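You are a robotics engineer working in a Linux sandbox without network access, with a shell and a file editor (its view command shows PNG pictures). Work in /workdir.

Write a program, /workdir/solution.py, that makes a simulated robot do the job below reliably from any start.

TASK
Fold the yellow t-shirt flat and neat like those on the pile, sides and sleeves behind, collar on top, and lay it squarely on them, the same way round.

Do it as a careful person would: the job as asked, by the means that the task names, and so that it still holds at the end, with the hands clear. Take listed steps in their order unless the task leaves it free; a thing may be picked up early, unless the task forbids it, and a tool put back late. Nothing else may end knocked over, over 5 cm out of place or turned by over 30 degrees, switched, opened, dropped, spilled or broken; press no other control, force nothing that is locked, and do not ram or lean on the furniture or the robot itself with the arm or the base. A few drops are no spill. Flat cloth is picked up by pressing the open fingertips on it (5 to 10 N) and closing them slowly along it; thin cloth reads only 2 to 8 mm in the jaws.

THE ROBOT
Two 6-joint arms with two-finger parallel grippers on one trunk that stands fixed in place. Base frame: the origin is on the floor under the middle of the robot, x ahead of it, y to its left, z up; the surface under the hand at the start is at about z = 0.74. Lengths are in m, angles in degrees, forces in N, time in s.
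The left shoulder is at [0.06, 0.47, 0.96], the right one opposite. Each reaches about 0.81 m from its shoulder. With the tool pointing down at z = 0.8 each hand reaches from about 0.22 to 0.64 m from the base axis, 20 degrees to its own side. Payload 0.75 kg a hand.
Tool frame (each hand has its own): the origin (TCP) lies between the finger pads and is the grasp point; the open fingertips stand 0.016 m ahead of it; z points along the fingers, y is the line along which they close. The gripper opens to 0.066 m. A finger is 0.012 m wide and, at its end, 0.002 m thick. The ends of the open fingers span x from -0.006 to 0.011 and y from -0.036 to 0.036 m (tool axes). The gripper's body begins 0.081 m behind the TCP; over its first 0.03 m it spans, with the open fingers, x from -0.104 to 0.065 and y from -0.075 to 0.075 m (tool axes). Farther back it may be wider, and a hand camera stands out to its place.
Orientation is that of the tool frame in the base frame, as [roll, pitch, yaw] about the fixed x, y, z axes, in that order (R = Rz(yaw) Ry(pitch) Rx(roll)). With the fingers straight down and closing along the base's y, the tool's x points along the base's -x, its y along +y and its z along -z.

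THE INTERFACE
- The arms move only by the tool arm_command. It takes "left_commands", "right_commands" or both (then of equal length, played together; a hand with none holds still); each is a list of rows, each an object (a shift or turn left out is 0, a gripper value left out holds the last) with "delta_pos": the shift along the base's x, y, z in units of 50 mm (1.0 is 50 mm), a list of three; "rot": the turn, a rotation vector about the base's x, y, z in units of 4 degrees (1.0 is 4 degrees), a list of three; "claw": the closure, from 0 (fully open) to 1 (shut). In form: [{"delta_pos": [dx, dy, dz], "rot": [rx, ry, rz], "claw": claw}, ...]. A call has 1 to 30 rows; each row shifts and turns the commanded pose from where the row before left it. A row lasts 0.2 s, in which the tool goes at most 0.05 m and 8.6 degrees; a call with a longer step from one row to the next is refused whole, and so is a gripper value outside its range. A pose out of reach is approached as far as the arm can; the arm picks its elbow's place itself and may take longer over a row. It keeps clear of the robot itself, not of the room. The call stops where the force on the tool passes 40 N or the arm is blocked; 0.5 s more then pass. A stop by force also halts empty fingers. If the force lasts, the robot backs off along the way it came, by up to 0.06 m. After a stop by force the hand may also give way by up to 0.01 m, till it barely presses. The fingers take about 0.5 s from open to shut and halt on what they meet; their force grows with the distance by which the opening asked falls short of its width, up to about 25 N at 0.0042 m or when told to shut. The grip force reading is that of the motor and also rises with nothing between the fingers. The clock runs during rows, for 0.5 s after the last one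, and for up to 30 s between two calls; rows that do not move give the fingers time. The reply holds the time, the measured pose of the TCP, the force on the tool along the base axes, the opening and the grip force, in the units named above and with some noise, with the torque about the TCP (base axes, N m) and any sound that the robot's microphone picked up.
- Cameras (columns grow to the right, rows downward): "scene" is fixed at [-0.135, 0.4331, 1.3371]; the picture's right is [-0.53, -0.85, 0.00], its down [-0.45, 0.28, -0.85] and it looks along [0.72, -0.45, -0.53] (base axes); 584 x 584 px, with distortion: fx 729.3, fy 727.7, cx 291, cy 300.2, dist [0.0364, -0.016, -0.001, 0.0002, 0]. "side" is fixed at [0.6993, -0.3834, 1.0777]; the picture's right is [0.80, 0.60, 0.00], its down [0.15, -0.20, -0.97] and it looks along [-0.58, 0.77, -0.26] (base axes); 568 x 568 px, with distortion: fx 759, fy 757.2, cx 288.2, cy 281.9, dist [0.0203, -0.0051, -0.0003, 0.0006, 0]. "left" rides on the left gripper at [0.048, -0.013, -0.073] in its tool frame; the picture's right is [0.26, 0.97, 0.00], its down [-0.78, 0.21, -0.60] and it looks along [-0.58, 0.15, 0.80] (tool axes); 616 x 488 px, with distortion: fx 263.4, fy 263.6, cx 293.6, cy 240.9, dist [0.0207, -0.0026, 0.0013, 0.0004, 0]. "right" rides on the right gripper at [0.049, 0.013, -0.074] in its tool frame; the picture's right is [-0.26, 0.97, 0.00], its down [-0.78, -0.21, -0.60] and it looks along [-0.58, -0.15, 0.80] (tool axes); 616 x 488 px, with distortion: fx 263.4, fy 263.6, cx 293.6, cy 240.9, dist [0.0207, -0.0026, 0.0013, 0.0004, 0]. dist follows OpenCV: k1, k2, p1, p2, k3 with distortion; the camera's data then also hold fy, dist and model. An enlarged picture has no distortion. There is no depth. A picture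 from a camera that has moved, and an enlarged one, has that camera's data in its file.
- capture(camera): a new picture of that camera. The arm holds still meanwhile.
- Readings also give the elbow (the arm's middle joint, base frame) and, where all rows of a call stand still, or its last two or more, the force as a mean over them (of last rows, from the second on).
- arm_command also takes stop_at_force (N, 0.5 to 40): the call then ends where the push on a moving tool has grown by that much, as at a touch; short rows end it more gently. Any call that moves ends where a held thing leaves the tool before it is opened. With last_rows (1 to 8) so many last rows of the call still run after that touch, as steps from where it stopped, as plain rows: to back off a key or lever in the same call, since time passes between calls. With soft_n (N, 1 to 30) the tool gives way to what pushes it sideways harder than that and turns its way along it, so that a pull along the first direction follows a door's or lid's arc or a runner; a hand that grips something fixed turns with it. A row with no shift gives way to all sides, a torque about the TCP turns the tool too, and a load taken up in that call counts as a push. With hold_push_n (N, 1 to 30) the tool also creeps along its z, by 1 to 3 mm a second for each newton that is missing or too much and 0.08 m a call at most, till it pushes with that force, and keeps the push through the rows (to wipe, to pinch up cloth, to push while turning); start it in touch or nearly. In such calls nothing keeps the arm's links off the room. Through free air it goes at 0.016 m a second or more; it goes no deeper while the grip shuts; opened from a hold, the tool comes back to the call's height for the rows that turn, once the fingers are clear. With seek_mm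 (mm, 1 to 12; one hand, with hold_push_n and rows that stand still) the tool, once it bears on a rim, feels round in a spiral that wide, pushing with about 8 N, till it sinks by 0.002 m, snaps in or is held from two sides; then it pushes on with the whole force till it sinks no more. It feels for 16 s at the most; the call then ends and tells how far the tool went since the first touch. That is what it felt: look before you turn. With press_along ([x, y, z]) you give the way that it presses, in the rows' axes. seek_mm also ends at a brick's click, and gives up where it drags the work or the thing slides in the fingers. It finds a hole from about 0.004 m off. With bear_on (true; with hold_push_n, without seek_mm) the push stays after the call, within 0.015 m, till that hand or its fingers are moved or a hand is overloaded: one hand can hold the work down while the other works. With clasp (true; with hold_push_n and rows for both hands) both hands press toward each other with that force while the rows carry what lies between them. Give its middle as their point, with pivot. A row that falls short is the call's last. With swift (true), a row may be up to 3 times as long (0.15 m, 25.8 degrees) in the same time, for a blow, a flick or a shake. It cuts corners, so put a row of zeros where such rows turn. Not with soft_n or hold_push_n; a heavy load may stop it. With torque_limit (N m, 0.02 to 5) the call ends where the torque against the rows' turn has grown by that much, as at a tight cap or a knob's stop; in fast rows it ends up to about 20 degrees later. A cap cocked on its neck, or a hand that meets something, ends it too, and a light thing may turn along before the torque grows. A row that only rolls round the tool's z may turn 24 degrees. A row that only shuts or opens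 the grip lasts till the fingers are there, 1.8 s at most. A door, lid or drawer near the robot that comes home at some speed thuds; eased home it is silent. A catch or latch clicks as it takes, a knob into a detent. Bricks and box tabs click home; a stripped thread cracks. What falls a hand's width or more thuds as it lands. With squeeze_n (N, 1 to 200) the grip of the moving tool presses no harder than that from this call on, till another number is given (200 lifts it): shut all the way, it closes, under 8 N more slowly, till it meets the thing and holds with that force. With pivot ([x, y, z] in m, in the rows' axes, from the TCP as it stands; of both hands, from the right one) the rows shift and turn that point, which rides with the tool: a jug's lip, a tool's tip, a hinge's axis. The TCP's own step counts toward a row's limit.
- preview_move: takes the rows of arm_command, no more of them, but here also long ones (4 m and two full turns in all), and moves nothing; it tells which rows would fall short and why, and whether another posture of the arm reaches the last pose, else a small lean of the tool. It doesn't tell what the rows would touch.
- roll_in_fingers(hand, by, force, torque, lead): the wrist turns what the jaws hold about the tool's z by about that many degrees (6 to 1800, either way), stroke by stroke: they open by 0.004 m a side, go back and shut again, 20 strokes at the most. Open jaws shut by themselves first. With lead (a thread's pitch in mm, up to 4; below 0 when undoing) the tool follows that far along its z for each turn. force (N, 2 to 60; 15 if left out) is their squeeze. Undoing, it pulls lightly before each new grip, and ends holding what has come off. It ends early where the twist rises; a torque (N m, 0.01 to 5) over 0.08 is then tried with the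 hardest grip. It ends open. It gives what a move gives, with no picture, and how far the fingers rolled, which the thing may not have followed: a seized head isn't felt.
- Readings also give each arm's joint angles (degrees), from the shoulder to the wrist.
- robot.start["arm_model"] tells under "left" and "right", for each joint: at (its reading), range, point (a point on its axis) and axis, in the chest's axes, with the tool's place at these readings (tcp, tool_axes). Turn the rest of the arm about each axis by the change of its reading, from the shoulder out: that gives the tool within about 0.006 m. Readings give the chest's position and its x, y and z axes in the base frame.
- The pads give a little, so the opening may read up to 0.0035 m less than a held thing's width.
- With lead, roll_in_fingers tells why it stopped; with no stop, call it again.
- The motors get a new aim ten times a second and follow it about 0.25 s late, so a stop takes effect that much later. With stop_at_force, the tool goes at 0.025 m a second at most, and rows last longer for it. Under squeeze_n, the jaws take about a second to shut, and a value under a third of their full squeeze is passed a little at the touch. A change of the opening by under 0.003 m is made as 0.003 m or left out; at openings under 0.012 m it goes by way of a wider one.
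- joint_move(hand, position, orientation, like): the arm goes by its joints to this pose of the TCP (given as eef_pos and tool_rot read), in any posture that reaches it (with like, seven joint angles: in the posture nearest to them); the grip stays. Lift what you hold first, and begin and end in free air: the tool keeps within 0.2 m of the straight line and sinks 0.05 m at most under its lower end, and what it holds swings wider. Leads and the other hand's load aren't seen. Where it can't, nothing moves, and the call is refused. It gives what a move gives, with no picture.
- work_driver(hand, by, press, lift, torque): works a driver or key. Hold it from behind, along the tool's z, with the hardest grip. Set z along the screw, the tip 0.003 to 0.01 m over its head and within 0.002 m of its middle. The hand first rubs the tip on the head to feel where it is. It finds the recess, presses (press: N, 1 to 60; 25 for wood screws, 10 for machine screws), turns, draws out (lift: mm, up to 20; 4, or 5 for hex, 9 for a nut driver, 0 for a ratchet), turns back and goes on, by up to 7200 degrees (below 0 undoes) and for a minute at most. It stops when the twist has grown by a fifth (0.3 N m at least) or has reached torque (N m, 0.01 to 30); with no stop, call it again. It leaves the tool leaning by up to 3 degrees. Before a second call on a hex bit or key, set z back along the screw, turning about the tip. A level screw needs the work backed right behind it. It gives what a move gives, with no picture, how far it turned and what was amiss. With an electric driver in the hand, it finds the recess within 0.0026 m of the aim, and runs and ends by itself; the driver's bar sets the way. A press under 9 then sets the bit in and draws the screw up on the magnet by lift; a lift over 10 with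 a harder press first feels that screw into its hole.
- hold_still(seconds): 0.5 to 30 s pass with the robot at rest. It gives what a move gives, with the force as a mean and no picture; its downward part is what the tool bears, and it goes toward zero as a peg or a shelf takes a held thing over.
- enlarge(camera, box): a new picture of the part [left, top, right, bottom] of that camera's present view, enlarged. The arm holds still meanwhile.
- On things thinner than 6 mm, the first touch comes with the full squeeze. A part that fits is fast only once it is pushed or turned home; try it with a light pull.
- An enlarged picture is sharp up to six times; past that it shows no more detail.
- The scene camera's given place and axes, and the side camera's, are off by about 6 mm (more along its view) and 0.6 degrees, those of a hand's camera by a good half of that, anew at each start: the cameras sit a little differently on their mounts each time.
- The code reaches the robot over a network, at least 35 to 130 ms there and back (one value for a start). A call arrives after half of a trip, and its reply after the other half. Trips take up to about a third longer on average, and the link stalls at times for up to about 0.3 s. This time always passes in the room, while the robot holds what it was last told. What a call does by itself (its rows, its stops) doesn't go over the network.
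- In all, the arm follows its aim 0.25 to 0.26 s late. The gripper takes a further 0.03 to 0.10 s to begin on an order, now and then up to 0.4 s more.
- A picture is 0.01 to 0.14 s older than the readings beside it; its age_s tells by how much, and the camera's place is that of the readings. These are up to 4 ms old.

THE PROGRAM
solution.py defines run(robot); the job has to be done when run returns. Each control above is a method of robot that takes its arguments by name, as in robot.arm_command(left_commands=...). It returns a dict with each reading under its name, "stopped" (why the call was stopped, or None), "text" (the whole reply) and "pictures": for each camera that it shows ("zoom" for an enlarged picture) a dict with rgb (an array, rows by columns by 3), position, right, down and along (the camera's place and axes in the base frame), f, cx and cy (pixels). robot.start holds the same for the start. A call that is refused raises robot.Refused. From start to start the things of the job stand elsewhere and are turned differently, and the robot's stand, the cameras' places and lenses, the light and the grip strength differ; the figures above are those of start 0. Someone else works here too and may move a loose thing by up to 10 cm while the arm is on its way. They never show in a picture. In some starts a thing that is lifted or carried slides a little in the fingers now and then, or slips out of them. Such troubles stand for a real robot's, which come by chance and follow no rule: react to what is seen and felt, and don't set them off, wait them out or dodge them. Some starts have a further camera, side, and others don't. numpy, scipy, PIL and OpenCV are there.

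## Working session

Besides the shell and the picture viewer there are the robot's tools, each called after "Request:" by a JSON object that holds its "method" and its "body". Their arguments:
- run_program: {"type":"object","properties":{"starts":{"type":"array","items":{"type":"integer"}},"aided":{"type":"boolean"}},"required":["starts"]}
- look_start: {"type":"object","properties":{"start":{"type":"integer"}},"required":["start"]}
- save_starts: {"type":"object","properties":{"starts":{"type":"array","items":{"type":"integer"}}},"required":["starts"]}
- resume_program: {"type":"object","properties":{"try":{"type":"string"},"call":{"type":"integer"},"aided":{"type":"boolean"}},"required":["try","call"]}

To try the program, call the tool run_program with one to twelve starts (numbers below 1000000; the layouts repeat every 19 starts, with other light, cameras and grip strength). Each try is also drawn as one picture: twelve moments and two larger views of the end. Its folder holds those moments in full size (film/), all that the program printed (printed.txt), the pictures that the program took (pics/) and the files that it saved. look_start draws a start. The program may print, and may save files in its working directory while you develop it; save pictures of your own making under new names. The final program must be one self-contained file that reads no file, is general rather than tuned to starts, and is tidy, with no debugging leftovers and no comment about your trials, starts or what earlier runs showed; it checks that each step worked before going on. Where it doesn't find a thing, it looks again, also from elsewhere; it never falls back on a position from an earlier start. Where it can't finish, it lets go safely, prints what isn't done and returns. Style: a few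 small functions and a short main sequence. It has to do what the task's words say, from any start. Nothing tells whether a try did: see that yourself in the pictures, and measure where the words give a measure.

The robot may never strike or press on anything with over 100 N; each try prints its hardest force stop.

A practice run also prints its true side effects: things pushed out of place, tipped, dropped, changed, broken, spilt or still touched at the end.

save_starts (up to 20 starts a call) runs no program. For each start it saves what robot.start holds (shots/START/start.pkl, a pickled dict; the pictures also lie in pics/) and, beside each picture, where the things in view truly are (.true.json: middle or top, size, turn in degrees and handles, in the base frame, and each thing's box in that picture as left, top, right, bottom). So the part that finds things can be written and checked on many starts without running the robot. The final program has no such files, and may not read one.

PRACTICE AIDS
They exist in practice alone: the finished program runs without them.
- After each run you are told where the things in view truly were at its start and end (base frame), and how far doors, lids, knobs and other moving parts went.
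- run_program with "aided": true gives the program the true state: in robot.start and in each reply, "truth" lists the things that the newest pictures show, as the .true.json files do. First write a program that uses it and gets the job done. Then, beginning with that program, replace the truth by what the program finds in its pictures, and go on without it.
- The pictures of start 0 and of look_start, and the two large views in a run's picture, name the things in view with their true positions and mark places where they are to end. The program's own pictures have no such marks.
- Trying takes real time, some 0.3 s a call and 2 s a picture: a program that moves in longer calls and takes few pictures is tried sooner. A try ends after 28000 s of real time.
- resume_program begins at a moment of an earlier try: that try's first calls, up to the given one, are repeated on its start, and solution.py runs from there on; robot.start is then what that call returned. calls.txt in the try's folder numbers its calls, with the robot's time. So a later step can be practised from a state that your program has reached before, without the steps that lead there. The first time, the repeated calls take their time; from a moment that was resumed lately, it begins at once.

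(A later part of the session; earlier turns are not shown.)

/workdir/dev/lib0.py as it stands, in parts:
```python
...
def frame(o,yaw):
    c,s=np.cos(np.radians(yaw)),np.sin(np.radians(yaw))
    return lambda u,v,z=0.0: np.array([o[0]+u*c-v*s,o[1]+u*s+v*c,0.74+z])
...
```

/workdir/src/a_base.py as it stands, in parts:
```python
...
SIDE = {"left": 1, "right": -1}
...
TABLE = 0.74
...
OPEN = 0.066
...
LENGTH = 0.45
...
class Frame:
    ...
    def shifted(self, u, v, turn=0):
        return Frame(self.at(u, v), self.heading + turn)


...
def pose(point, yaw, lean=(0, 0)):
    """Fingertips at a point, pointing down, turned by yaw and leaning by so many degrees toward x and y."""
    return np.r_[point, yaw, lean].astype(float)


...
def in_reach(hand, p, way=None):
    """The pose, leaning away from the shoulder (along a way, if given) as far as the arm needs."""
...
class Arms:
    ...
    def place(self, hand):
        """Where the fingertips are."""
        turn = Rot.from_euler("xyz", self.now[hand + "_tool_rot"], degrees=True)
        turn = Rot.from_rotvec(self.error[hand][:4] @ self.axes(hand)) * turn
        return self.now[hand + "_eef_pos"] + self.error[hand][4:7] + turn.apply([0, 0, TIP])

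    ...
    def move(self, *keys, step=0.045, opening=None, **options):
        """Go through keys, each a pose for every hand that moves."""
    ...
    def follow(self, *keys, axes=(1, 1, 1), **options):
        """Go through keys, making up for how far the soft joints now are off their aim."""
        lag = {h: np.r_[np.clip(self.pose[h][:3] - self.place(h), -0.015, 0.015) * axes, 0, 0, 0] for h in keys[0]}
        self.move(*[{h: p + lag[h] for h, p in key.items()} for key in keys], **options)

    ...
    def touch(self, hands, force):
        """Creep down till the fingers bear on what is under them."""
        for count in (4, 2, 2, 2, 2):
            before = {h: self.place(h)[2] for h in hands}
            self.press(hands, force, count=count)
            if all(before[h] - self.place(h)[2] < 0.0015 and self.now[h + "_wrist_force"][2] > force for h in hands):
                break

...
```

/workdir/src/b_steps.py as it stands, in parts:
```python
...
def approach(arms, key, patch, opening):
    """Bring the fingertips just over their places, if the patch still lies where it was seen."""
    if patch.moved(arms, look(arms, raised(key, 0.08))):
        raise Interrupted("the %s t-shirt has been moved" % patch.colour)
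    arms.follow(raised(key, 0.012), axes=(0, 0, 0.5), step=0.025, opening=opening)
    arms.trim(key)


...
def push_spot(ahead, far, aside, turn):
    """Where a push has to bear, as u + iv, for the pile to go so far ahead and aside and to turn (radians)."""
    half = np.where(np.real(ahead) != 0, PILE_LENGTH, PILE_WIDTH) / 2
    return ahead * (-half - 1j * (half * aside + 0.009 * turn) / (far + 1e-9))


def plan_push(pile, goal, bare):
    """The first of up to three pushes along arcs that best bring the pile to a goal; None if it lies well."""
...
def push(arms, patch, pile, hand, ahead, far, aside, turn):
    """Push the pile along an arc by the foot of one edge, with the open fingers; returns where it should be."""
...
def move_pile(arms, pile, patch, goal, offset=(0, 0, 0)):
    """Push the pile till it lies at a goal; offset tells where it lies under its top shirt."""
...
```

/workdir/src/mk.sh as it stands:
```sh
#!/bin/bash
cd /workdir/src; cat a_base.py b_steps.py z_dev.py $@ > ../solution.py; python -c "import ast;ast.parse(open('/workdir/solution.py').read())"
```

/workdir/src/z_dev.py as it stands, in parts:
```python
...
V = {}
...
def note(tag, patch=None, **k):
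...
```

```bash
cd /workdir; cat src/b_steps.py; cat src/z_dev.py
```

```text
def fit_box(patch, heading):
    """The frame (at its middle), length and width of the rectangle round a patch, square to its sides."""
    points = patch.edge[::2]

    def misfit(x):
        return (np.abs(Frame(x, x[2]).local(points)) - x[3:] / 2).max(1)

    def bounds(heading):
        low, high = np.percentile(Frame((0, 0), heading).local(patch.edge), [0.5, 99.5], axis=0)
        return np.r_[Frame((0, 0), heading).at(*(low + high) / 2)[:2], heading, high - low]

    x = min((bounds(heading + turn) for turn in range(-45, 45, 2)), key=lambda x: x[3] * x[4])
    x = bounds(least_squares(misfit, x, x_scale=[0.01, 0.01, 2, 0.01, 0.01], loss="cauchy", f_scale=0.003).x[2])
    box = Frame(x, x[2])
    box.length, box.width = x[3:]
    return box


# ---------------------------------------------------------------- looking

SHIRT_LANES = {"left": 0.2, "right": -0.1}


def look(arms, key):
    arms.move(key, key, opening=OPEN)
    return [View(arms, h) for h in key]


def scan(arms, lanes):
    """Pictures from three stops along a lane (its y) for each hand named."""
    stops = [(0.33, -12), (0.40, -3), (0.47, 6)]
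    if np.mean([arms.pose[h][0] for h in lanes]) > 0.4:
        stops.reverse()
    return [view for x, lean in stops
            for view in look(arms, {h: pose((x, y, 1.095), -20 * SIDE[h], (lean, 0)) for h, y in lanes.items()})]


def find(arms, colour, height, lanes=SHIRT_LANES):
    """The patch of a colour and the views of it; looks from other lanes where it isn't seen whole."""
    views = []
    for shift in (0, -0.08, 0.08):
        views += scan(arms, {h: y + shift for h, y in lanes.items()})
        patch = Patch(arms, views, colour, height)
        if patch.whole:
            return patch, views
    raise Failed("the %s t-shirt isn't in full view" % colour)


def find_open_shirt(arms):
    """Measure the shirt as it lies open, and with it the hands' own errors."""
    patch, views = find(arms, "yellow", 0.003)
    views += look(arms, {h: pose((0.42, 0.07 + 0.23 * SIDE[h], 1.07), -80 * SIDE[h], (2, -10 * SIDE[h])) for h in HANDS})
    shirt = fit_shirt(patch, range(-60, 61, 30))
    error = calibrate(arms, [(shirt, views)])
    patch = Patch(arms, views, "yellow", 0.003)
    shirt = fit_shirt(patch, [shirt.heading])
    note("open", shirt=shirt, misfit=shirt.misfit, error=error, patch=patch)
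    return shirt, patch


def find_halved_shirt(arms, heading):
    patch, _ = find(arms, "yellow", 0.005)
    shirt = fit_shirt(patch, [heading - 15, heading, heading + 15], halved=True)
    note("half", shirt=shirt, fold=shirt.end, misfit=shirt.misfit, patch=patch)
    return shirt, patch


def find_box(arms, colour, near):
    """The rectangle that the pile's top shirt fills, and its patch."""
    patch, _ = find(arms, colour, TOP[colour], {"right": min(near.origin[1], -0.1)})
    box = fit_box(patch, near.heading)
    note("pile" if colour == "red" else "result", shirt=box, length=box.length, width=box.width, patch=patch)
    return box, patch


TOP = {"red": PILE_HEIGHT - 0.006, "folded": PILE_HEIGHT + 0.014}


# ---------------------------------------------------------------- handling

def approach(arms, key, patch, opening):
    """Bring the fingertips just over their places, if the patch still lies where it was seen."""
    if patch.moved(arms, look(arms, raised(key, 0.08))):
        raise Interrupted("the %s t-shirt has been moved" % patch.colour)
    arms.follow(raised(key, 0.012), axes=(0, 0, 0.5), step=0.025, opening=opening)
    arms.trim(key)


def pinch(arms, key, patch, opening, force):
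    """Press the open fingertips on the cloth and shut them; a hand that comes up empty tries again."""
    approach(arms, key, patch, opening)
    empty = list(key)
    for more in (0, 2, 4):
        arms.touch(empty, force + more)
        arms.press(empty, force + more, {"claw": 1})
        note("pinch", widths=[arms.width(h) for h in key], miss=[arms.place(h) - key[h][:3] for h in key])
        empty = [h for h in key if arms.width(h) < 0.0012]
        if not empty:
            return
        arms.rise(empty, 0.025)
        arms.move(*[raised({h: key[h] for h in empty}, by) for by in (0.025, 0.025, 0.012)], opening=opening + 0.005)
    raise Interrupted("the fingers missed the cloth")


def let_go(arms, hands, opening, away):
    """Open a little, then draw the fingers out up and away."""
    start = {h: arms.pose[h] for h in hands}
    arms.move({h: p + np.r_[0.2 * away, 0, 0, 0, 0] for h, p in start.items()}, step=0.0015, opening=opening)
    arms.move({h: p + np.r_[away, 0.04, 0, 0, 0] for h, p in start.items()},
              {h: p + np.r_[away, 0.1, 0, 0, 0] for h, p in start.items()}, step=0.025)


def drag(arms, patch, start, goal, handles, yaws, opening):
    """Turn and shift the cloth from one frame to another under both hands, which keep it taut."""
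    shift, turn = goal.origin - start.origin, goal.heading - start.heading

    def key(part, heights):
        frame, taut = Frame(start.origin + part * shift, start.heading + part * turn), 1 + 0.013 * min(1, 4 * part)
        return {h: pose(frame.at(*taut * np.array(handles[h]), heights[h]), frame.heading + yaws[h]) for h in HANDS}

    approach(arms, key(0, dict.fromkeys(HANDS, patch.height)), patch, opening)
    arms.touch(HANDS, 3)
    parts = np.linspace(0, 1, int(max(abs(turn) / 4, np.linalg.norm(shift) / 0.02)) + 2)[1:]
    arms.move(*[key(part, {h: arms.pose[h][2] - TABLE for h in HANDS}) for part in parts], hold_push_n=3, press_along=DOWN)
    note("slid", z=[arms.place(h)[2] for h in HANDS], f=[arms.now[h + "_wrist_force"] for h in HANDS])
    arms.level(HANDS)
    arms.rise(HANDS, 0.1)


def pat(arms, spots, yaws):
    """Press the cloth flat with the fingertips, each hand at its spots."""
    keys = [{h: pose(point + [0, 0, up], yaws[h]) for h, point in zip(spots, points)}
            for points in zip(*spots.values()) for up in (0.05, 0.01, 0, 0, 0.04, 0.07)]
    arms.move(keys[0], opening=OPEN)
    arms.move(*keys[1:])


# ---------------------------------------------------------------- sliding the pile

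def push_spot(ahead, far, aside, turn):
    """Where a push has to bear, as u + iv, for the pile to go so far ahead and aside and to turn (radians)."""
    half = np.where(np.real(ahead) != 0, PILE_LENGTH, PILE_WIDTH) / 2
    return ahead * (-half - 1j * (half * aside + 0.009 * turn) / (far + 1e-9))


def plan_push(pile, goal, bare):
    """The first of up to three pushes along arcs that best bring the pile to a goal; None if it lies well."""
    rng, count = np.random.default_rng(0), 100000
    place, heading, end, end_heading = complex(*pile.origin), np.radians(pile.heading), complex(*goal.origin), np.radians(goal.heading)
    cost, pushes = 0, []

    def miss():
        return (abs(place - end) / 0.013) ** 2 + ((heading - end_heading) / 0.14) ** 2

    def wrists(lean):
        back = WRIST * np.sin(np.radians(lean))
        return np.array([at + (spot - (back + gap) * ahead) * np.exp(1j * angle) for at, angle, gap in (start + (0.04,), (place, heading, 0))])

    as_it_lies = miss()
    for used in (0.4, 0.8, 1):
        ahead = rng.choice([1j, -1j, 1, -1], count, p=[0.4, 0.4, 0.1, 0.1])
        bend = np.where(ahead.real == 0, 4.5, 2.5)
        far = rng.uniform(0.03, 0.3, count) * (rng.random(count) < used)
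        turn, aside = far * bend * rng.uniform(-1, 1, count), far * rng.uniform(-1, 1, count)
        if used == 1:
            way = (end - place) / ahead / np.exp(0.5j * (heading + end_heading))
            far, turn, aside = np.clip(way.real, 0, 0.3), end_heading - heading, way.imag
        turn, aside = np.clip(turn, -bend * far, bend * far), np.clip(aside, -0.13 * far, 0.13 * far)
        spot, start = push_spot(ahead, far, aside, turn), (place, heading)
        place, heading = place + (far + 1j * aside) * ahead * np.exp(1j * (heading + turn / 2)), heading + turn
        left, right = (abs(wrists(lean) - complex(*SHOULDER[h][:2])).max(0) < WRIST_REACH for h, lean in zip(HANDS, (36, -10 if bare else V["lean"])))
        free = (wrists(25).real.min(0) > 0.18 + 0.07 * abs(ahead.imag)) & (place.real > 0.31) & (abs(place.imag + 0.34) < 0.26) & (abs(heading) < 0.8)
        cost = cost + (far > 0) * (2 + 3 * far + abs(turn) + 1.5 * abs(ahead.real) + 1e6 * ~(free & (left | right)))
        pushes.append((np.where(right, "right", "left"), ahead, far, aside, turn))
    best = np.argmin(cost + miss())
    note("plan", cost=[(cost + miss())[best], as_it_lies], arcs=[[p[1][best].real, p[1][best].imag, p[2][best], np.degrees(p[4][best])] for p in pushes if p[2][best]])
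    if (cost + miss())[best] < as_it_lies - 0.01:
        return next([value[best] for value in one] for one in pushes if one[2][best] > 0)
    return None


def push(arms, patch, pile, hand, ahead, far, aside, turn):
    """Push the pile along an arc by the foot of one edge, with the open fingers; returns where it should be."""
    spot, count = push_spot(ahead, far, aside, turn), int(far / 0.015) + 1
    step = (far + 1j * aside) * ahead / count / np.sinc(turn / 2 / np.pi) * np.exp(0.5j * turn / count)
    frames = [pile]
    for _ in range(count):
        frames.append(frames[-1].shifted(step.real, step.imag, np.degrees(turn) / count))

    def key(frame, gap, height=0.006):
        at, yaw = spot - gap * ahead, frame.heading + 90 * ahead.imag
        way = np.array([ahead.real, ahead.imag]) @ frame.axes
        return {hand: in_reach(hand, pose(frame.at(at.real, at.imag, height), yaw, V["lean"] * way), way)}

    note("push", hand=SIDE[hand], ahead=[ahead.real, ahead.imag], far=far, aside=aside, turn=np.degrees(turn), goal=frames[-1])
    approach(arms, key(pile, 0.04), patch, OPEN)
    glide = []
    for gap in (0.025, 0.012):
        arms.follow(key(pile, gap), axes=(0, 0, 1))
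        glide.append(1000 * (arms.place(hand)[2] - TABLE))
    note("runup", z=np.round(glide), lean=np.linalg.norm(arms.pose[hand][4:]))
    heights = 0.006 + V["ramp"] * np.interp(np.linspace(0, far, count + 1), [0, 0.025, 0.2], [0.001, 0.005, 0.009])
    arms.follow(*[key(frame, 0, height) for frame, height in zip(frames, heights)], axes=(0, 0, 1), **V["stop"])
    note("pushed", miss=arms.place(hand) - key(frames[-1], 0, 0)[hand][:3], f=np.round(arms.now[hand + "_wrist_force"]))
    arms.follow(key(frames[-1], 0.035, 0.012), key(frames[-1], 0.04, 0.12), axes=(0, 0, 1))
    return frames[-1]


def move_pile(arms, pile, patch, goal, offset=(0, 0, 0)):
    """Push the pile till it lies at a goal; offset tells where it lies under its top shirt."""
    for _ in range(7):
        plan = plan_push(pile, goal, patch.colour == "red")
        if plan is None:
            break
        if plan[0] == "left":
            arms.move({"right": REST["right"]})
        try:
            pile = push(arms, patch, pile, *plan)
        except Interrupted as why:
            print("A push ended early:", why)
            arms.rise([plan[0]], 0.1)
        if plan[0] == "left":
            arms.move({"left": REST["left"]})
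        box, patch = find_box(arms, patch.colour, pile)
        pile = box.shifted(*offset)
    return pile


# ---------------------------------------------------------------- the steps

REST = {"left": pose((0.36, 0.3, 1.05), -20), "right": pose((0.36, -0.4, 1.05), 20)}
MIDDLE, FOLD = 0.214, 0.092         # the u of the fold across and the v of the side folds
HALVED = Frame((0.33, 0.1), 0)      # the middle of the fold across, once it is made
TURNED = Frame((0.45, 0.16), -85)   # the middle of the halved shirt, when its right fold line is picked up


def fold_in_half(arms):
    """Lift the shirt across its middle and lay it down toward the robot, with the hem behind."""
    shirt, patch = find_open_shirt(arms)

    def key(frame, u, height, tip=0, half=0.152):
        return {h: in_reach(h, pose(frame.at(u, SIDE[h] * half, height), frame.heading - 90 * SIDE[h],
                                    np.array([tip, -8 * SIDE[h]]) @ frame.axes), frame.axes[0]) for h in HANDS}

    pinch(arms, key(shirt, MIDDLE, 0.003, half=0.15), patch, 0.045, 6)
    arms.move(key(shirt, MIDDLE + 0.03, 0.13), key(HALVED, 0.24, 0.27), step=0.04)
    note("hang1", widths=[arms.width(h) for h in HANDS], z=[arms.place(h)[2] for h in HANDS])
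    arms.move(*[key(HALVED, u, height, 10) for u, height in ((0.22, 0.205), (0.13, 0.155), (0.03, 0.05), (0, 0.012))], step=0.03)
    let_go(arms, HANDS, 0.025, -0.012 * HALVED.axes[0])


def turn_shirt(arms):
    """Slide the halved shirt round till both hands reach its right fold line and the pile has room."""
    shirt, patch = find_halved_shirt(arms, HALVED.heading)
    drag(arms, patch, shirt.shifted(0.33, 0), TURNED, {"left": (-0.06, 0.11), "right": (0.04, -0.11)}, {"left": 20, "right": 20}, 0.03)


def fold_onto_pile(arms, pile):
    """Lift the shirt by its right fold line, lay its left side on the pile and bring the rest back over it."""
    shirt, patch = find_halved_shirt(arms, TURNED.heading)
    ends = {"left": shirt.end + 0.02, "right": min(0.39, 2 * shirt.end - 0.03)}
    top = pile.shifted(-(shirt.end + LENGTH) / 2, 0)

    def key(frame, v, height, tip=0, skew=0, taut=0.002, way=None):
        return {h: in_reach(h, pose(frame.at(u - SIDE[h] * taut, v + skew * (h == "left"), height), frame.heading,
                                    np.array([V["inward"][h], tip]) @ frame.axes), way) for h, u in ends.items()}

    pinch(arms, key(shirt, -FOLD, 0.005, taut=0, way=shirt.axes[0]), patch, V["bite"], 8)
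    middle = Frame((shirt.at(0.3, 0) + top.at(0.3, 0)) / 2, (shirt.heading + top.heading) / 2).shifted(-0.3, 0)
    a, b, up = V["shift"], V["skew"], PILE_HEIGHT
    arms.move(key(shirt, -FOLD + 0.03, 0.15), key(shirt, -0.04, 0.25), key(middle, 0, 0.385), key(top, a - 0.075, up + 0.35, 0, b), step=0.04)
    note("hang2", widths=[arms.width(h) for h in HANDS], miss=[arms.place(h) - arms.pose[h][:3] for h in HANDS], lean=[np.linalg.norm(arms.pose[h][4:]) for h in HANDS])
    arms.move(key(top, a - 0.07, up + 0.33, 0, b), key(top, a + 0.02, up + 0.245, 0, b), key(top, a + 0.095, up + 0.178, 0, b), step=0.03)
    note("turn2", widths=[arms.width(h) for h in HANDS], miss=[arms.place(h) - arms.pose[h][:3] for h in HANDS], lean=[np.linalg.norm(arms.pose[h][4:]) for h in HANDS])
    arms.move(key(top, 0.06, up + 0.135, 10), key(top, -0.045, up + 0.055, 15), step=0.03)
    arms.follow(key(top, -0.075, up + 0.02, 15), axes=(0.7, 0.7, 0.7), step=0.02)
    note("on pile", widths=[arms.width(h) for h in HANDS], miss=[arms.place(h) - key(top, -0.075, up + 0.02)[h][:3] for h in HANDS], lean=[arms.pose[h][4:] @ top.axes.T for h in HANDS])
    let_go(arms, HANDS, 0.03, -0.015 * top.axes[1])
    arms.move({"left": REST["left"]})


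def run(robot):
    arms = Arms(robot)
    fold_in_half(arms)
    turn_shirt(arms)
    arms.move(REST)
    home, patch = find_box(arms, "red", Frame((0.45, -0.42), 0))
    pile = move_pile(arms, home, patch, Frame((np.clip(home.origin[0] - 0.04, 0.38, 0.44), V["y"]), -20))
    fold_onto_pile(arms, pile)
    box, patch = find_box(arms, "folded", pile)
    if V["pat"]:
        pat(arms, {"right": [box.at(0.016 - box.length / 2, v, PILE_HEIGHT + 0.004) for v in (0.048, 0.02, -0.015, -0.048)]}, {"right": box.heading})
        box, patch = find_box(arms, "folded", pile)
    note("offset", at=pile.local(box.origin), turn=box.heading - pile.heading)
    move_pile(arms, pile, patch, home, (*box.local(pile.origin), pile.heading - box.heading))
    arms.move(REST)


# ================================================================ dev hooks
import time, pickle, traceback
np.set_printoptions(precision=4, suppress=True, linewidth=200)
V = {}
STARTS = {(-0.135, 0.433, 1.337): 0, (0.104, -0.346, 1.463): 1, (0.295, 0.436, 1.262): 2, (0.626, 0.333, 1.431): 3, (0.745, -0.169, 1.359): 4, (0.698, 0.015, 1.47): 5, (0.296, 0.51, 1.328): 6, (-0.202, 0.481, 1.74): 7, (0.699, -0.052, 1.463): 8, (-0.073, 0.449, 1.241): 9, (0.745, 0.256, 1.363): 10, (0.75, 0.187, 1.454): 11, (0.647, 0.498, 1.273): 12, (0.768, 0.128, 1.384): 13, (-0.015, 0.282, 1.442): 14, (0.724, 0.203, 1.372): 15, (-0.164, -0.468, 1.236): 16, (0.592, 0.421, 1.353): 17, (0.786, 0.131, 1.397): 18, (-0.153, 0.357, 1.328): 19, (0.739, 0.252, 1.375): 20, (0.647, 0.19, 1.41): 21, (0.741, -0.275, 1.35): 22, (0.729, -0.186, 1.401): 23, (0.671, -0.462, 1.378): 24, (0.709, -0.184, 1.435): 25, (0.696, 0.234, 1.448): 26, (0.739, -0.128, 1.428): 27, (0.63, 0.427, 1.291): 28, (0.698, -0.374, 1.247): 29, (0.63, -0.318, 1.339): 30, (0.32, 0.558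, 1.271): 31, (0.763, 0.085, 1.392): 32, (0.61, -0.315, 1.464): 33, (0.697, 0.106, 1.44): 34, (-0.019, -0.347, 1.444): 35, (-0.086, 0.422, 1.265): 36, (0.638, 0.364, 1.422): 37, (0.087, -0.34, 1.39): 38}
_log = open('log.txt', 'w')
_print = print
def print(*a): _print(*a, file=_log, flush=True)
DEV = {'n': 0, 'calls': 0, 'short': []}
_vi, _pi, _ai, _send = View.__init__, Patch.__init__, Arms.__init__, Arms.send
class Spy:
    def __init__(s, robot): s.robot = robot; s.start = robot.start
    def __getattr__(s, k):
        f = getattr(s.robot, k)
        def g(**kw):
            r = f(**kw); DEV['calls'] += 1; DEV['last'] = r
            if 'truth' in r and r['truth']: DEV['truth'] = r['truth']
            if k == 'arm_command':
                for l in r['text'].split('\n'):
                    if l.strip() and not l.startswith(('t:', 'left_', 'right_', 'chest', 'left joints', 'right joints', 'pictures', 'truth', 'stops so far')): print('   NOTE', l.split(' (the readings')[0][:160], '#%d' % DEV['calls'], [np.round(r[h + '_eef_pos'], 3).tolist() for h in HANDS if h + '_commands' in kw])
            return r
        return g
def _view(s, arms, hand):
    _vi(s, arms, hand); s.rgb = DEV['last']['pictures'][hand]['rgb']
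def _patch(s, arms, views, colour, height):
    _pi(s, arms, views, colour, height); s.views = views
def _arms(s, robot):
    _ai(s, Spy(robot)); DEV['arms'] = s
View.__init__, Patch.__init__, Arms.__init__ = _view, _patch, _arms
def ortho(patch, frame, half, res=0.001):
    arms = DEV['arms']; u, v = np.meshgrid(np.arange(half, -half, -res), np.arange(half, -half, -res), indexing='ij')
    X = np.dstack([frame.origin + np.dstack([u, v]) @ frame.axes, u * 0 + TABLE + patch.height])
    acc = np.zeros(u.shape + (3,)); W = np.zeros(u.shape) + 1e-12
    for w in patch.views:
        place, F = w.camera(arms.error[w.hand]); d = X - place; c = d @ F.T; a = c[..., :2] / np.maximum(c[..., 2:], 1e-3)
        r2 = np.minimum((a * a).sum(2), 4)[..., None]; px = np.clip(a * (1 + w.dist[0] * r2 + w.dist[1] * r2 * r2) * w.lens[[0, 1], [0, 1]] + w.lens[:2, 2], -9, 9999).astype(np.float32)
        ok = cv2.erode(((abs(w.seen['folded']) == 1) | (w.rgb.max(2) > 90)).astype(np.uint8), np.ones((3, 3)))
        k = cv2.remap(ok.astype(np.float32), px, None, cv2.INTER_LINEAR) ** 8 * (d[..., 2] ** 2 / (d * d).sum(2)) ** 24
        acc += k[..., None] * cv2.remap(w.rgb, px, None, cv2.INTER_CUBIC); W += k
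    return (acc / W[..., None]).clip(0, 255).astype(np.uint8)[:, :, ::-1].copy()
def fmt(v):
    if isinstance(v, Frame): return '(%.3f %.3f %.1f)' % (*v.origin, v.heading)
    if isinstance(v, dict): return fmt(list(v.values()))
    return str(np.round(np.array(v, float), 4).tolist()).replace(' ', '')
SNAP = ('hem up', 'hem over', 'parcel up', 'above pile', 'pile mid', 'on pile')
def note(tag, patch=None, **k):
    arms = DEV['arms']; DEV['n'] += 1
    print('#%d t%.0f %s:' % (DEV['calls'], arms.now['t'], tag), *['%s=%s' % (a, fmt(b)) for a, b in k.items()])
    if tag == 'open': print('   ERR', fmt(arms.error))
    if patch is not None:
        small = tag in ('pile', 'parcel', 'result'); half, res = (0.16, 0.0008) if small else (0.3, 0.0015)
        f = Frame(patch.centre, k['shirt'].heading + (180 if tag == 'parcel' else 0)); im = ortho(patch, f, half, res)
        for q in ((half - f.local(patch.edge[::3])) / res).astype(int):
            if 0 <= q.min() and q.max() < len(im): im[q[0], q[1]] = (255, 255, 0)
        cv2.imwrite('map_%02d_%s.png' % (DEV['n'], tag.replace(' ', '_')), im)
    if tag in SNAP:
        for cam in ('scene', 'side'):
            if cam in arms.robot.start['pictures']: cv2.imwrite('cam_%s_%02d_%s.jpg' % (cam, DEV['n'], tag.replace(' ', '_')), arms.robot.capture(camera=cam)['pictures'][cam]['rgb'][:, :, ::-1])
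    if tag in HAND_SNAP:
        for cam in HANDS: cv2.imwrite('cam_%s_%02d_%s.jpg' % (cam, DEV['n'], tag.replace(' ', '_')), arms.robot.capture(camera=cam)['pictures'][cam]['rgb'][30:330, 150:450, ::-1])
    for t in DEV.get('truth', []):
        if 'yellow' in t['name'] and (patch is not None and patch.colour != 'red' or tag in SNAP): print('   TRUE', fmt(t['own_corners'][:2]), 'gap %.3f' % np.linalg.norm(np.subtract(*t['own_corners'][:2])), 'sl', fmt(t['own_corners'][2:]), 'neck', fmt(t['neck']), 'top', t['top_z'])
    if tag in ('pile', 'result'): print('   PILE', [(t['centre'][:2], t['yaw'] + 90) for t in DEV.get('truth', []) if 'folded' in t['name']])
HAND_SNAP = ()
_run = run
def run(robot):
    t0 = time.time()
    try: DEV['start'] = STARTS.get(tuple(round(float(x), 3) for x in robot.start['pictures']['scene']['position']))
    except Exception: DEV['start'] = None
    if 'variants' in globals(): V.update(variants(DEV['start']))
    print('V', V)
    try: (dev_run if 'dev_run' in globals() else _run)(robot)
    except Exception as e: print(traceback.format_exc()[-1500:]); _print('EXC', repr(e)[:100])
    print('wall %.0f' % (time.time() - t0))
```

```bash
cd /workdir; cat dev/res.sh; cat dev/pushes.py; cat dev/allfake.sh; cat dev/fake2.py | head -80; python dev/pushes.py 029 4 17 18 | cut -c1-220
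```

```text
cd /workdir; for r in $(ls -d runs/$1_* | sort -t t -k3 -n); do f=$r/log.txt; echo ${r#*start} $(grep -m1 " half:" $f | grep -o "fold=[0-9.]*") $(grep " pinch:" $f | grep -o "widths=[^ ]*" | sed 's/widths=//; s/0\.00//g') $(grep -m1 " result:" $f | grep -o "length.*") $(grep " offset" $f | grep -o "at=.*") $(grep -A1 -E " result:" $f | grep -oE "top [0-9.]+" | sed 's/top 0.//' | sed -n '1p;2p;$p' | tr '\n' ' '); done
import sys,glob,re,numpy as np
for r in sorted(glob.glob('/workdir/runs/'+sys.argv[1]+'_*'),key=lambda p:int(p.split('start')[1])):
    if len(sys.argv)>2 and r.split('start')[1] not in sys.argv[2].split(','): continue
    L=open(r+'/log.txt').read().split('\n'); V=eval(L[0][2:]); print('==',r.split('start')[1],{k:V[k] for k in ('lean','ramp','stop','style') if k in V}); cur=None
    for l in L:
        if ' push:' in l:
            m=re.search(r'hand=(\S+) ahead=(\S+) far=(\S+) aside=\S+ turn=(\S+) goal=\((.*)\)',l); goal=np.array(m[5].split(),float); a=eval(m[2])
            cur='%s(%d,%d) %.2f/%+3.0f'%('L' if m[1]=='1.0' else 'R',a[0],a[1],float(m[3]),float(m[4]))
        elif cur and ' runup' in l: cur+=' z'+re.search(r'z=(\S+)',l)[1].replace('.0','')+' l%.0f'%float(l.split('lean=')[1])
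        elif cur and ' pushed' in l: cur+=' end z%.0f'%(1000*eval(re.search(r'miss=(\S+)',l)[1])[2])
        elif cur and 'NOTE' in l: cur+=' !!'+re.sub(r'\(.*hand\): (the force on the tool passed its limit at)?','',l[8:]).replace('stopped in ','')[:70]
        elif cur and 'PILE' in l:
            P=eval(l[8:]); print('  ',cur,'| err',[(round(1000*(p[0][0]-goal[0])),round(1000*(p[0][1]-goal[1])),round(p[1]-goal[2])) for p in P]); cur=None
        elif ' on pile' in l: print('   --')
cd /workdir/dev; for n in ${@:-0 1 2 3 4 5 6 7 8 9 10 11 12 13 14 15 16 17 18}; do SING=1 python fake.py $n > /tmp/o.txt 2>&1; echo $n $(grep -c IK /tmp/o.txt) $(grep -c SING /tmp/o.txt) $(grep -E "EXC|home|Error" /tmp/o.txt) $(grep -E " push:| on pile" /tmp/fk/log.txt | sed -E 's/.*on pile.*/|/; s/.*hand=(-?1).0 ahead=\[(-?[01]).0,(-?[01]).0\] far=(....).*turn=(-?[0-9]+).*/h\1(\2,\3)\4\/\5/; s/h-1/R/; s/h1/L/; s/-0,/0,/; s/,-0/,0/'); done
# dry run of dev_run from a parcel / strip state
import sys,re
src=open('/workdir/dev/fake.py').read().split("g['SNAP']=()")[0]; exec(src)
g['SNAP']=g['HAND_SNAP']=(); rb=Fake(int(sys.argv[1])); note0=g['note']; rb.t=rb.start['t']=[t for t,v in g['RES'].items() if v[0]==int(sys.argv[1])][0]
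for t in g['RES']: g['RES'][t]=(g['RES'][t][0],np.zeros((2,10)),False)
def parcel(c,h): rb.shape(Frame(c,h).shifted(-0.3375,0),0.09,0.09,0.225,0.012)
parcel((0.47,0.04),19); N=[0]
def note(tag,**k):
    note0(tag,**k)
    if tag=='turned': N[0]+=1; parcel((0.43,0),180 if g['V']['turn']==1 or N[0]==2 else 100)
    if tag=='flip end': parcel((0.42,-0.06),0) if g['V'].get('turn') else parcel((0.45,0.12),195)
    if tag=='edge end': parcel(rb.pile.origin,rb.pile.heading)
    if tag=='pushed': rb.pile=k['goal']
g['note']=note
g['run'](rb)
for h in rb.Q: print(h,np.min(rb.Q[h],0).round(0),np.max(rb.Q[h],0).round(0))
== 4 {'lean': 12, 'ramp': 0, 'stop': {}}
   R(0,1) 0.23/-42 z[1,2] l12 end z16 | err [(35, -15, 0), (34, -24, 0)]
   L(0,-1) 0.08/+21 z[8,8] l32 !!row 7  40 N #78 [[0.437, -0.083, 0.763]] | err [(22, 33, -4), (25, 29, -4)]
   R(0,-1) 0.11/+24 z[11,7] l12 end z2 | err [(17, 14, 2), (16, 11, 0)]
   R(0,1) 0.17/-42 z[6,1] l12 end z2 | err [(17, -11, 0), (17, -21, 0)]
   --
   L(0,-1) 0.10/+26 z[9,5] l12 end z7 | err [(0, 4, -4), (3, 8, -4)]
   R(0,-1) 0.13/+16 z[1,1] l12 end z6 | err [(9, 7, -1), (9, 4, -2)]
```

```bash
cd /workdir; python dev/pushes.py 029 | cut -c1-200; cat dev/fake.py; cat dev/pushfit.py
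```

```text
== 0 {'lean': 12, 'ramp': 1, 'stop': {'stop_at_force': 20}}
   R(-1,0) 0.09/ -0 z[11,9] l2 end z13 | err [(-10, -7, 5), (-3, -3, 2)]
   R(0,1) 0.24/-22 z[5,4] l12 end z12 | err [(6, -4, 2), (11, -12, 1)]
   --
   L(0,-1) 0.07/+15 z[8,5] l13 end z16 | err [(8, 13, -3), (13, 9, -4)]
   R(0,1) 0.05/ +6 z[7,5] l12 end z12 | err [(-1, -3, 2), (8, -5, 0)]
   L(0,-1) 0.08/+12 z[6,6] l12 end z13 | err [(4, 10, -1), (8, 17, -4)]
   R(0,-1) 0.16/-19 z[2,2] l12 end z9 | err [(1, -8, -1), (4, -2, -1)]
== 2 {'lean': 12, 'ramp': 1, 'stop': {}}
   R(0,1) 0.15/-14 z[8,2] l12 end z15 | err [(-16, 2, 2), (-18, -6, 2)]
   R(0,1) 0.28/-19 z[6,4] l12 end z12 | err [(5, -7, 1), (1, -11, 1)]
   --
   L(0,-1) 0.14/+21 z[6,6] l12 end z13 | err [(18, 1, -4), (17, 1, -4)]
   R(0,-1) 0.30/ +8 z[1,2] l12 end z23 | err [(11, 1, -4), (15, 143, -10)]
== 4 {'lean': 12, 'ramp': 0, 'stop': {}}
   R(0,1) 0.23/-42 z[1,2] l12 end z16 | err [(35, -15, 0), (34, -24, 0)]
   L(0,-1) 0.08/+21 z[8,8] l32 !!row 7  40 N #78 [[0.437, -0.083, 0.763]] | err [(22, 33, -4), (25, 29, -4)]
   R(0,-1) 0.11/+24 z[11,7] l12 end z2 | err [(17, 14, 2), (16, 11, 0)]
   R(0,1) 0.17/-42 z[6,1] l12 end z2 | err [(17, -11, 0), (17, -21, 0)]
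   --
   L(0,-1) 0.10/+26 z[9,5] l12 end z7 | err [(0, 4, -4), (3, 8, -4)]
   R(0,-1) 0.13/+16 z[1,1] l12 end z6 | err [(9, 7, -1), (9, 4, -2)]
== 5 {'lean': 22, 'ramp': 1, 'stop': {'stop_at_force': 20}}
   R(0,1) 0.28/ -2 z[5,5] l22 end z10 | err [(35, 4, 2), (37, 10, 3)]
   R(0,1) 0.10/-23 z[9,6] l22 end z6 | err [(14, -9, 0), (13, -15, 1)]
   --
   L(0,-1) 0.09/+22 z[6,5] l25 end z12 | err [(22, 9, -3), (24, 14, -3)]
   R(0,-1) 0.03/ +6 z[0,1] l22 end z7 | err [(4, 5, -2), (5, 10, -2)]
   R(0,-1) 0.28/ -3 z[-0,0] l22 end z20 | err [(11, 16, -1), (-4, 97, -2)]
== 7 {'lean': 22, 'ramp': 1, 'stop': {}}
   R(0,1) 0.20/-25 z[7,6] l22 end z12 | err [(3, -1, 2), (0, -3, 2)]
   --
   L(0,-1) 0.12/ +9 z[6,6] l22 end z9 | err [(-1, 11, -4), (-4, 5, -3)]
   R(0,-1) 0.10/+16 z[1,2] l22 end z17 | err [(6, 5, -2), (6, 9, -2)]
== 8 {'lean': 22, 'ramp': 1, 'stop': {}}
   R(0,1) 0.26/-52 z[9,9] l22 !!row 12  40 N #60 [[0.332, -0.372, 0.76]] | err [(-25, -141, 25), (-27, -138, 25)]
   R(0,1) 0.14/-24 z[7,7] l22 !!row 2  49 N #74 [[0.342, -0.388, 0.76]] | err [(-25, -141, 25), (-27, -138, 25)]
   R(0,1) 0.14/-25 z[8,7] l22 !!row 3  41 N #88 [[0.343, -0.388, 0.76]] | err [(-25, -141, 25), (-27, -138, 25)]
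   R(0,1) 0.14/-25 z[7,7] l22 !!row 3  41 N #102 [[0.347, -0.379, 0.759]] | err [(-25, -141, 25), (-27, -138, 25)]
   R(0,1) 0.14/-25 z[8,8] l22 !!row 4  41 N #117 [[0.345, -0.382, 0.76]] | err [(-24, -135, 22), (-27, -134, 22)]
   R(0,1) 0.14/-23 z[7,7] l22 !!row 2  47 N #131 [[0.343, -0.382, 0.759]] | err [(-24, -135, 22), (-27, -134, 22)]
   R(0,1) 0.14/-23 z[7,7] l22 !!row 3  40 N #145 [[0.341, -0.383, 0.76]] | err [(-24, -135, 22), (-27, -134, 22)]
== 10 {'lean': 12, 'ramp': 1, 'stop': {}}
   R(0,1) 0.29/-24 z[6,3] l12 end z13 | err [(-9, -3, 2), (-12, -9, 2)]
   --
   L(0,-1) 0.06/+11 z[6,5] l12 end z10 | err [(0, 2, -2), (-2, -2, -2)]
   R(0,-1) 0.23/+12 z[1,1] l12 end z22 | err [(4, -1, -4), (9, 36, -3)]
== 11 {'lean': 12, 'ramp': 0, 'stop': {}}
   R(0,1) 0.18/-29 z[8,6] l12 !!row 10  40 N #64 [[0.398, -0.326, 0.762]] | err [(13, -89, 14), (12, -92, 13)]
   R(0,1) 0.08/-15 z[7,7] l12 end z7 | err [(15, 0, -1), (8, -7, -1)]
   R(-1,0) 0.03/ -4 z[6,7] l3 end z5 | err [(-2, -4, 0), (1, -9, -1)]
   --
   L(0,-1) 0.13/+34 z[8,6] l12 end z4 | err [(14, 12, 2), (18, 16, 1)]
   R(0,-1) 0.07/ -3 z[7,2] l12 end z2 | err [(4, 12, -1), (8, 19, -2)]
== 13 {'lean': 22, 'ramp': 1, 'stop': {'stop_at_force': 20}}
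   R(0,1) 0.21/+19 z[10,6] l22 end z5 | err [(27, 0, 1), (29, 6, 1)]
   R(0,1) 0.13/-26 z[6,4] l22 end z8 | err [(21, -16, 0), (21, -22, 1)]
   R(-1,0) 0.03/ -4 z[11,8] l12 end z10 | err [(1, -7, 2), (3, -12, 2)]
   --
   L(0,-1) 0.09/+22 z[5,5] l22 end z8 | err [(4, 4, -1), (7, 14, -3)]
   R(0,-1) 0.25/-18 z[4,4] l22 end z15 | err [(7, -3, -1), (7, -1, -2)]
== 15 {'lean': 12, 'ramp': 1, 'stop': {}}
   R(0,1) 0.28/+16 z[8,1] l12 end z10 | err [(18, 5, 2), (22, 6, 3)]
   R(0,1) 0.11/-29 z[5,3] l12 end z8 | err [(10, -4, 1), (10, -14, 2)]
   --
   L(0,-1) 0.09/+19 z[6,7] l14 end z12 | err [(-5, 5, -5), (0, 5, -5)]
   R(0,-1) 0.04/ +1 z[-1,-0] l12 end z7 | err [(-7, -7, -4), (-3, -6, -4)]
   R(0,-1) 0.26/ +1 z[-0,1] l12 end z22 | err [(-12, 9, -4), (-13, 22, -5)]
== 17 {'lean': 12, 'ramp': 1, 'stop': {'stop_at_force': 20}}
   R(0,1) 0.27/-26 z[4,5] l12 end z18 | err [(32, -8, 1), (30, -20, 1)]
   L(0,-1) 0.08/+20 z[10,7] l27 end z12 | err [(16, 15, -5), (18, 15, -4)]
   R(0,-1) 0.14/+33 z[6,2] l12 end z11 | err [(13, 27, -1), (10, 23, -2)]
   R(0,1) 0.20/-51 z[5,5] l12 end z12 | err [(20, -1, 1), (16, -11, 1)]
   L(0,-1) 0.09/+15 z[5,6] l22 end z16 | err [(16, 14, -4), (16, 13, -4)]
   R(0,-1) 0.09/+21 z[10,3] l12 end z6 | err [(15, 17, -1), (12, 13, -3)]
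   R(0,1) 0.15/-40 z[7,4] l12 end z8 | err [(12, -2, 0), (7, -10, 1)]
   --
   L(0,-1) 0.10/+25 z[8,5] l12 end z12 | err [(-2, 7, -4), (-5, 11, -4)]
   R(0,-1) 0.18/ +4 z[2,3] l12 end z14 | err [(10, 7, -3), (7, 15, -3)]
== 18 {'lean': 22, 'ramp': 1, 'stop': {}}
   R(0,-1) 0.11/+24 z[9,8] l3 end z6 | err [(15, 0, 0), (13, 0, -2)]
   R(0,1) 0.17/+25 z[4,4] l22 end z6 | err [(20, 8, 1), (19, 4, 1)]
   R(0,1) 0.17/-43 z[5,5] l22 end z9 | err [(26, -16, 0), (24, -19, 0)]
   R(-1,0) 0.05/ -7 z[8,5] l3 end z14 | err [(-14, -2, 2), (-7, -5, 2)]
   R(1,0) 0.03/ -3 z[7,4] l22 end z8 | err [(-8, 7, 0), (-6, 6, 1)]
   --
   L(0,-1) 0.10/+24 z[10,10] l22 !!row 6  40 N #171 [[0.427, -0.026, 0.763]] | err [(6, 89, -18), (9, 85, -18)]
   L(0,-1) 0.11/+25 z[9,9] l22 !!row 6  40 N #187 [[0.421, -0.055, 0.763]] | err [(14, 82, -16), (19, 77, -16)]
   L(0,-1) 0.07/+13 z[8,9] l22 !!row 3  40 N #203 [[0.427, -0.044, 0.763]] | err [(12, 77, -14), (17, 72, -14)]
   L(0,-1) 0.07/+13 !!row 1  40 N #217 [[0.426, -0.035, 0.763]] | err [(13, 76, -13), (18, 71, -13)]
   L(0,-1) 0.07/+13 !!row 1  40 N #231 [[0.424, -0.032, 0.763]] | err [(13, 76, -13), (18, 71, -13)]
   L(0,-1) 0.07/+13 z[8,9] l22 !!row 3  40 N #246 [[0.432, -0.043, 0.763]] | err [(13, 76, -13), (18, 71, -13)]
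   L(0,-1) 0.07/+13 !!row 1  40 N #260 [[0.426, -0.032, 0.762]] | err [(13, 76, -13), (18, 71, -13)]
import sys,pickle,runpy,os,numpy as np,cv2,json
from scipy.spatial.transform import Rotation as Rot
import ik
os.makedirs('/tmp/fk',exist_ok=True); os.chdir('/tmp/fk')
g=runpy.run_path('/workdir/solution.py'); g=g['run'].__globals__; Frame=g['Frame']; O=g['OUTLINE']
H=[(.517,-.366,-2),(.488,-.464,-5),(.335,-.563,6),(.419,-.474,-18),(.516,-.344,27),(.525,-.506,9),(.459,-.489,-18),(.358,-.32,5),(.384,-.378,32),(.435,-.484,6),(.33,-.399,4),(.43,-.306,18),(.433,-.473,24),(.425,-.459,-9),(.423,-.443,-24),(.5,-.512,-7),(.445,-.492,11),(.502,-.394,14),(.563,-.354,-24)]
class Fake:
    class Refused(Exception): pass
    def __init__(s,n):
        S=s.start=pickle.load(open(f'/workdir/shots/{n}/start.pkl','rb')); s.S=dict(S); s.t=0; S['pictures']={k:S['pictures'][k] for k in ('left','right','scene')}
        s.p={h:np.array(S[h+'_eef_pos']) for h in g['HANDS']}; s.R={h:Rot.from_euler('xyz',S[h+'_tool_rot'],degrees=True) for h in s.p}; s.R0=dict(s.R); s.p0=dict(s.p)
        s.q={h:np.array(S[h+'_joint angles'])[ik.J] for h in s.p}; s.w={h:0.066 for h in s.p}; s.Q={h:[] for h in s.p}
        T={t['name']:t for c in ('scene','side','left','right') if os.path.exists(f'/workdir/shots/{n}/pics/000_{c}.true.json') for t in json.load(open(f'/workdir/shots/{n}/pics/000_{c}.true.json'))['things']}
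        y=T['yellow t-shirt']; oc=np.array(y['own_corners']); hem=(oc[0]+oc[1])/2; s.shape(Frame(hem,g['heading_of'](y['neck']-hem)))
        s.pile=Frame(H[n%19][:2],H[n%19][2])
    def shape(s,F,a=1,b=1,c=-1,z=0.003): s.sh=(F,a,b,c,z)
    def arm_command(s,**k):
        n=0
        for h in s.p:
            for r in k.get(h+'_commands',[]):
                d=np.array(r.get('delta_pos',[0,0,0]))*0.05; w=np.array(r.get('rot',[0,0,0]))*4; assert np.linalg.norm(d)<=0.05 and np.linalg.norm(w)<=8.6
                s.p[h]=s.p[h]+d; s.R[h]=Rot.from_rotvec(w,degrees=True)*s.R[h]
                if 'claw' in r: assert 0<=r['claw']<=1; s.w[h]=max(0.0045,0.066*(1-r['claw']))
                s.q[h],e=ik.ik(h,s.p[h],s.R[h],s.q[h]); s.Q[h].append(s.q[h])
                if e>0.002 or (s.q[h]<[-175,-104,2,-175,-105,-175]).any() or (s.q[h]>[175,70,178,175,126,175]).any(): print('   IK',getattr(s,'tag',''),h,s.p[h].round(3),s.q[h].round(0),round(e,3))
                if s.q[h][4]<14 and os.environ.get('SING'): print('   SING',getattr(s,'tag',''),h,s.p[h].round(3),s.q[h].round(0))
            n=max(n,len(k.get(h+'_commands',[])))
        assert 1<=n<=30; json.dumps(k); s.t+=0.2*n+0.6; o=dict(t=s.t,stopped=None,text='')
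        for h in s.p: o.update({h+'_eef_pos':s.p[h].tolist(),h+'_tool_rot':s.R[h].as_euler('xyz',degrees=True).tolist(),h+'_wrist_force':[0,0,9],h+'_grip_width':s.w[h],h+'_joint angles':np.insert(s.q[h],2,0).tolist()})
        return o
    def capture(s,camera):
        h=camera; P=dict(s.start['pictures'][h]); T=s.R[h]*s.R0[h].inv(); P['position']=s.p[h]+T.apply(P['position']-s.p0[h]); P['dist']=np.zeros(5)
        for k in ('right','down','along'): P[k]=T.apply(P[k])
        r,c=np.indices((488,616)); D=((c-P['cx'])/P['f'])[...,None]*P['right']+((r-P['cy'])/P['f'])[...,None]*P['down']+P['along']
        im=np.zeros((488,616,3),np.uint8)+np.uint8([125,80,50])
        for (F,a,b,c0,z),col in (((s.pile.shifted(-0.3355,0),0.0945,0.0945,0.221,0.036),(180,60,55)),(s.sh,(215,160,50))):
            uv=F.local(P['position']+D*((0.74+z-P['position'][2])/np.minimum(D[...,2:],-0.05)))
            m=np.zeros((600,600),np.uint8); cv2.fillPoly(m,[((O+[0.05,0.3])*1000).astype(np.int32)],1); px=((uv+[0.05,0.3])*1000).astype(np.float32)
            im[(cv2.remap(m,px,None,0)>0)&(uv[...,1]>-a)&(uv[...,1]<b)&(uv[...,0]>c0)]=col
        P['rgb']=im; return {'pictures':{h:P}}
g['SNAP']=(); rb=Fake(int(sys.argv[1])); note0=g['note']; drag0=g['drag']; on=[0]
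def drag(arms,patch,start,goal,*a,**k):
    drag0(arms,patch,start,goal,*a,**k); F=rb.sh[0]; o=goal.at(*start.local(F.origin)); rb.shape(Frame(o,F.heading+goal.heading-start.heading),*rb.sh[1:])
def note(tag,**k):
    note0(tag,**k); F=rb.sh[0]; rb.tag=tag
    if tag=='hang1': rb.shape(g['HALVED'].shifted(-0.21,0),1,1,0.21)
    if tag=='push': on.append(k['goal'])
    if tag=='pushed': rb.pile=on.pop()
    if tag=='on pile': on[0]=1
    if on[0]: rb.shape(rb.pile.shifted(-0.3375,0),0.097,0.097,0.22,0.058)
g['note']=note; g['drag']=drag
g['run'](rb)
for h in rb.Q: print(h,np.min(rb.Q[h],0).round(0),np.max(rb.Q[h],0).round(0),'t',round(rb.t))
print('home miss',np.round(rb.pile.origin-H[int(sys.argv[1])%19][:2],3),round(rb.pile.heading-H[int(sys.argv[1])%19][2]))
import sys,glob,re,numpy as np
B=[];D=[];Y=[]
def loc(p,h,q): c,s=np.cos(np.radians(h)),np.sin(np.radians(h)); d=np.subtract(q[:2],p[:2]); return np.array([c*d[0]+s*d[1],-s*d[0]+c*d[1]])
for r in [r for a in sys.argv[1:] for r in sorted(glob.glob('/workdir/runs/'+a+'_*'))]:
    last=cur=box=None
    for l in open(r+'/log.txt'):
        m=re.search(r' (pile|result): shirt=\((.*)\) length=(\S+) width=(\S+)',l)
        if m: box=m[1],np.array(m[2].split(),float),float(m[3]),float(m[4])
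        if ' push:' in l:
            m=re.search(r'hand=(\S+) ahead=(\S+) far=(\S+) aside=(\S+) turn=(\S+)',l); cur=[float(m[1]),eval(m[2])]+[float(x) for x in m.groups()[2:]]
        if 'NOTE' in l: cur=None
        if 'PILE' in l and len(l)>30:
            P=eval(l[8:]); p=[*P[0][0],P[0][1]]
            if len(P)<2 or np.linalg.norm(np.subtract(P[0][0],P[1][0]))>0.02: cur=None; continue
            if box[0]=='pile': B.append([*loc(p,p[2],box[1]),box[1][2]-p[2],box[2],box[3]])
            if cur and cur[1][1]:
                d=loc(last,(last[2]+p[2])/2,p); s=cur[1][1]; D.append([cur[0],s,cur[2],cur[3],cur[4],d[1]*s,-d[0]*s,p[2]-last[2]])
            last=p; cur=None
B=np.array(B); print('red meas - truth (u,v,turn), size',B.mean(0).round(4),B.std(0).round(4),len(B))
D=np.array(D)
for h,s in ((-1,1),(-1,-1),(1,-1)):
    E=D[(D[:,0]==h)&(D[:,1]==s)]; A=np.c_[E[:,3],E[:,2],np.radians(E[:,4])]
    k=np.linalg.lstsq(A,E[:,6],rcond=None)[0]; print(h,s,len(E),'aside = %.2f asked + %.3f far + %.3f turn'%tuple(k),'res',(A@k-E[:,6]).std().round(4),'far err',(E[:,5]-E[:,2]).mean().round(4),(E[:,5]-E[:,2]).std().round(4),'turn err',(E[:,7]-E[:,4]).mean().round(1),(E[:,7]-E[:,4]).std().round(1))
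```

```bash
cd /workdir/src; cp b_steps.py b_o1.py; python - <<'E'
s=open('b_steps.py').read()
a=s.index('def push(arms'); b=s.index('def move_pile')
s=s[:a]+'''def push(arms, patch, pile, hand, ahead, far, aside, turn):
    """Push the pile along an arc by the foot of one edge, with the open fingers just clear of the table."""
    spot, count = push_spot(ahead, far, aside, turn), int(far / 0.015) + 1
    step = (far + 1j * aside) * ahead / count / np.sinc(turn / 2 / np.pi) * np.exp(0.5j * turn / count)
    frames = [pile]
    for _ in range(count):
        frames.append(frames[-1].shifted(step.real, step.imag, np.degrees(turn) / count))

    def key(frame, gap, height):
        at, yaw = spot - gap * ahead, frame.heading + 90 * ahead.imag
        way = np.array([ahead.real, ahead.imag]) @ frame.axes
        return {hand: in_reach(hand, pose(frame.at(at.real, at.imag, height), yaw, V["lean"] * way), way)}

    note("push", hand=SIDE[hand], ahead=[ahead.real, ahead.imag], far=far, aside=aside, turn=np.degrees(turn), goal=frames[-1])
    approach(arms, key(pile, 0.04, 0.002), patch, OPEN)
    arms.touch([hand], 2)
    glide = arms.place(hand)[2] - TABLE + 0.009
    arms.move(key(pile, 0.04, glide + 0.012), key(pile, 0.028, glide + 0.003))
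    zs = [glide - 0.009, arms.place(hand)[2] - TABLE - glide + 0.009]
    arms.follow(key(pile, 0.014, glide), axes=(0.5, 0.5, 0.8))
    zs.append(arms.place(hand)[2] - TABLE - glide + 0.009)
    try:
        for i in range(0, count + 1, 3):
            arms.follow(*[key(frame, 0, glide) for frame in frames[i:i + 3]], axes=V["gain"], stop_at_force=20)
            zs.append(arms.place(hand)[2] - TABLE - glide + 0.009)
    finally:
        note("runup", z=np.round(1000 * np.array(zs)), lean=np.linalg.norm(arms.pose[hand][4:]))
    note("pushed", miss=arms.place(hand) - key(frames[-1], 0, 0)[hand][:3], f=np.round(arms.now[hand + "_wrist_force"]))
    arms.follow(key(frames[-1], 0.035, glide + 0.01), key(frames[-1], 0.04, 0.12), axes=(0, 0, 1))
    return frames[-1]


'''+s[b:]
s=s.replace('def plan_push(pile, goal, bare):','def plan_push(pile, goal, within, bare):')
s=s.replace('''        return (abs(place - end) / 0.013) ** 2 + ((heading - end_heading) / 0.14) ** 2
''','''        return ((place - end).real / within[0]) ** 2 + ((place - end).imag / within[1]) ** 2 + ((heading - end_heading) / 0.14) ** 2
''')
s=s.replace('def move_pile(arms, pile, patch, goal, offset','def move_pile(arms, pile, patch, goal, within, offset').replace('plan_push(pile, goal, patch.colour','plan_push(pile, goal, within, patch.colour')
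s=s.replace('V["y"]), -20))','V["y"]), -20), (0.025, 0.013))').replace('move_pile(arms, pile, patch, home, (','move_pile(arms, pile, patch, home, (0.015, 0.015), (')
s=s.replace('top = pile.shifted(-(shirt.end + LENGTH) / 2, 0)','top = pile.shifted(V["du"] - (shirt.end + LENGTH) / 2, 0)')
open('b_steps.py','w').write(s)
E
cat > v1.py <<'E'
def variants(n):
    S=[2,7,8,11,13,15,18,0,4,5,10,17]; i=S.index(n) if n in S else 0
    return dict(lean=12,gain=[(0.7,0.7,0.8),(0.5,0.5,0.8)][i%2],pat=True,bite=0.05,shift=[0.02,0.015,0.01][i%3],skew=0.015,y=-0.125,du=0.009,inward={'left':14,'right':-6})
SNAP=('hang2','turn2','on pile')
E
./mk.sh v1.py; cd ..; sed -i "s/for k in ('lean','ramp','stop','style')/for k in ('lean','gain')/" dev/pushes.py; time dev/allfake.sh
```

```text
bash: dev/allfake.sh: Permission denied

real	0m0.000s
user	0m0.000s
sys	0m0.000s
```

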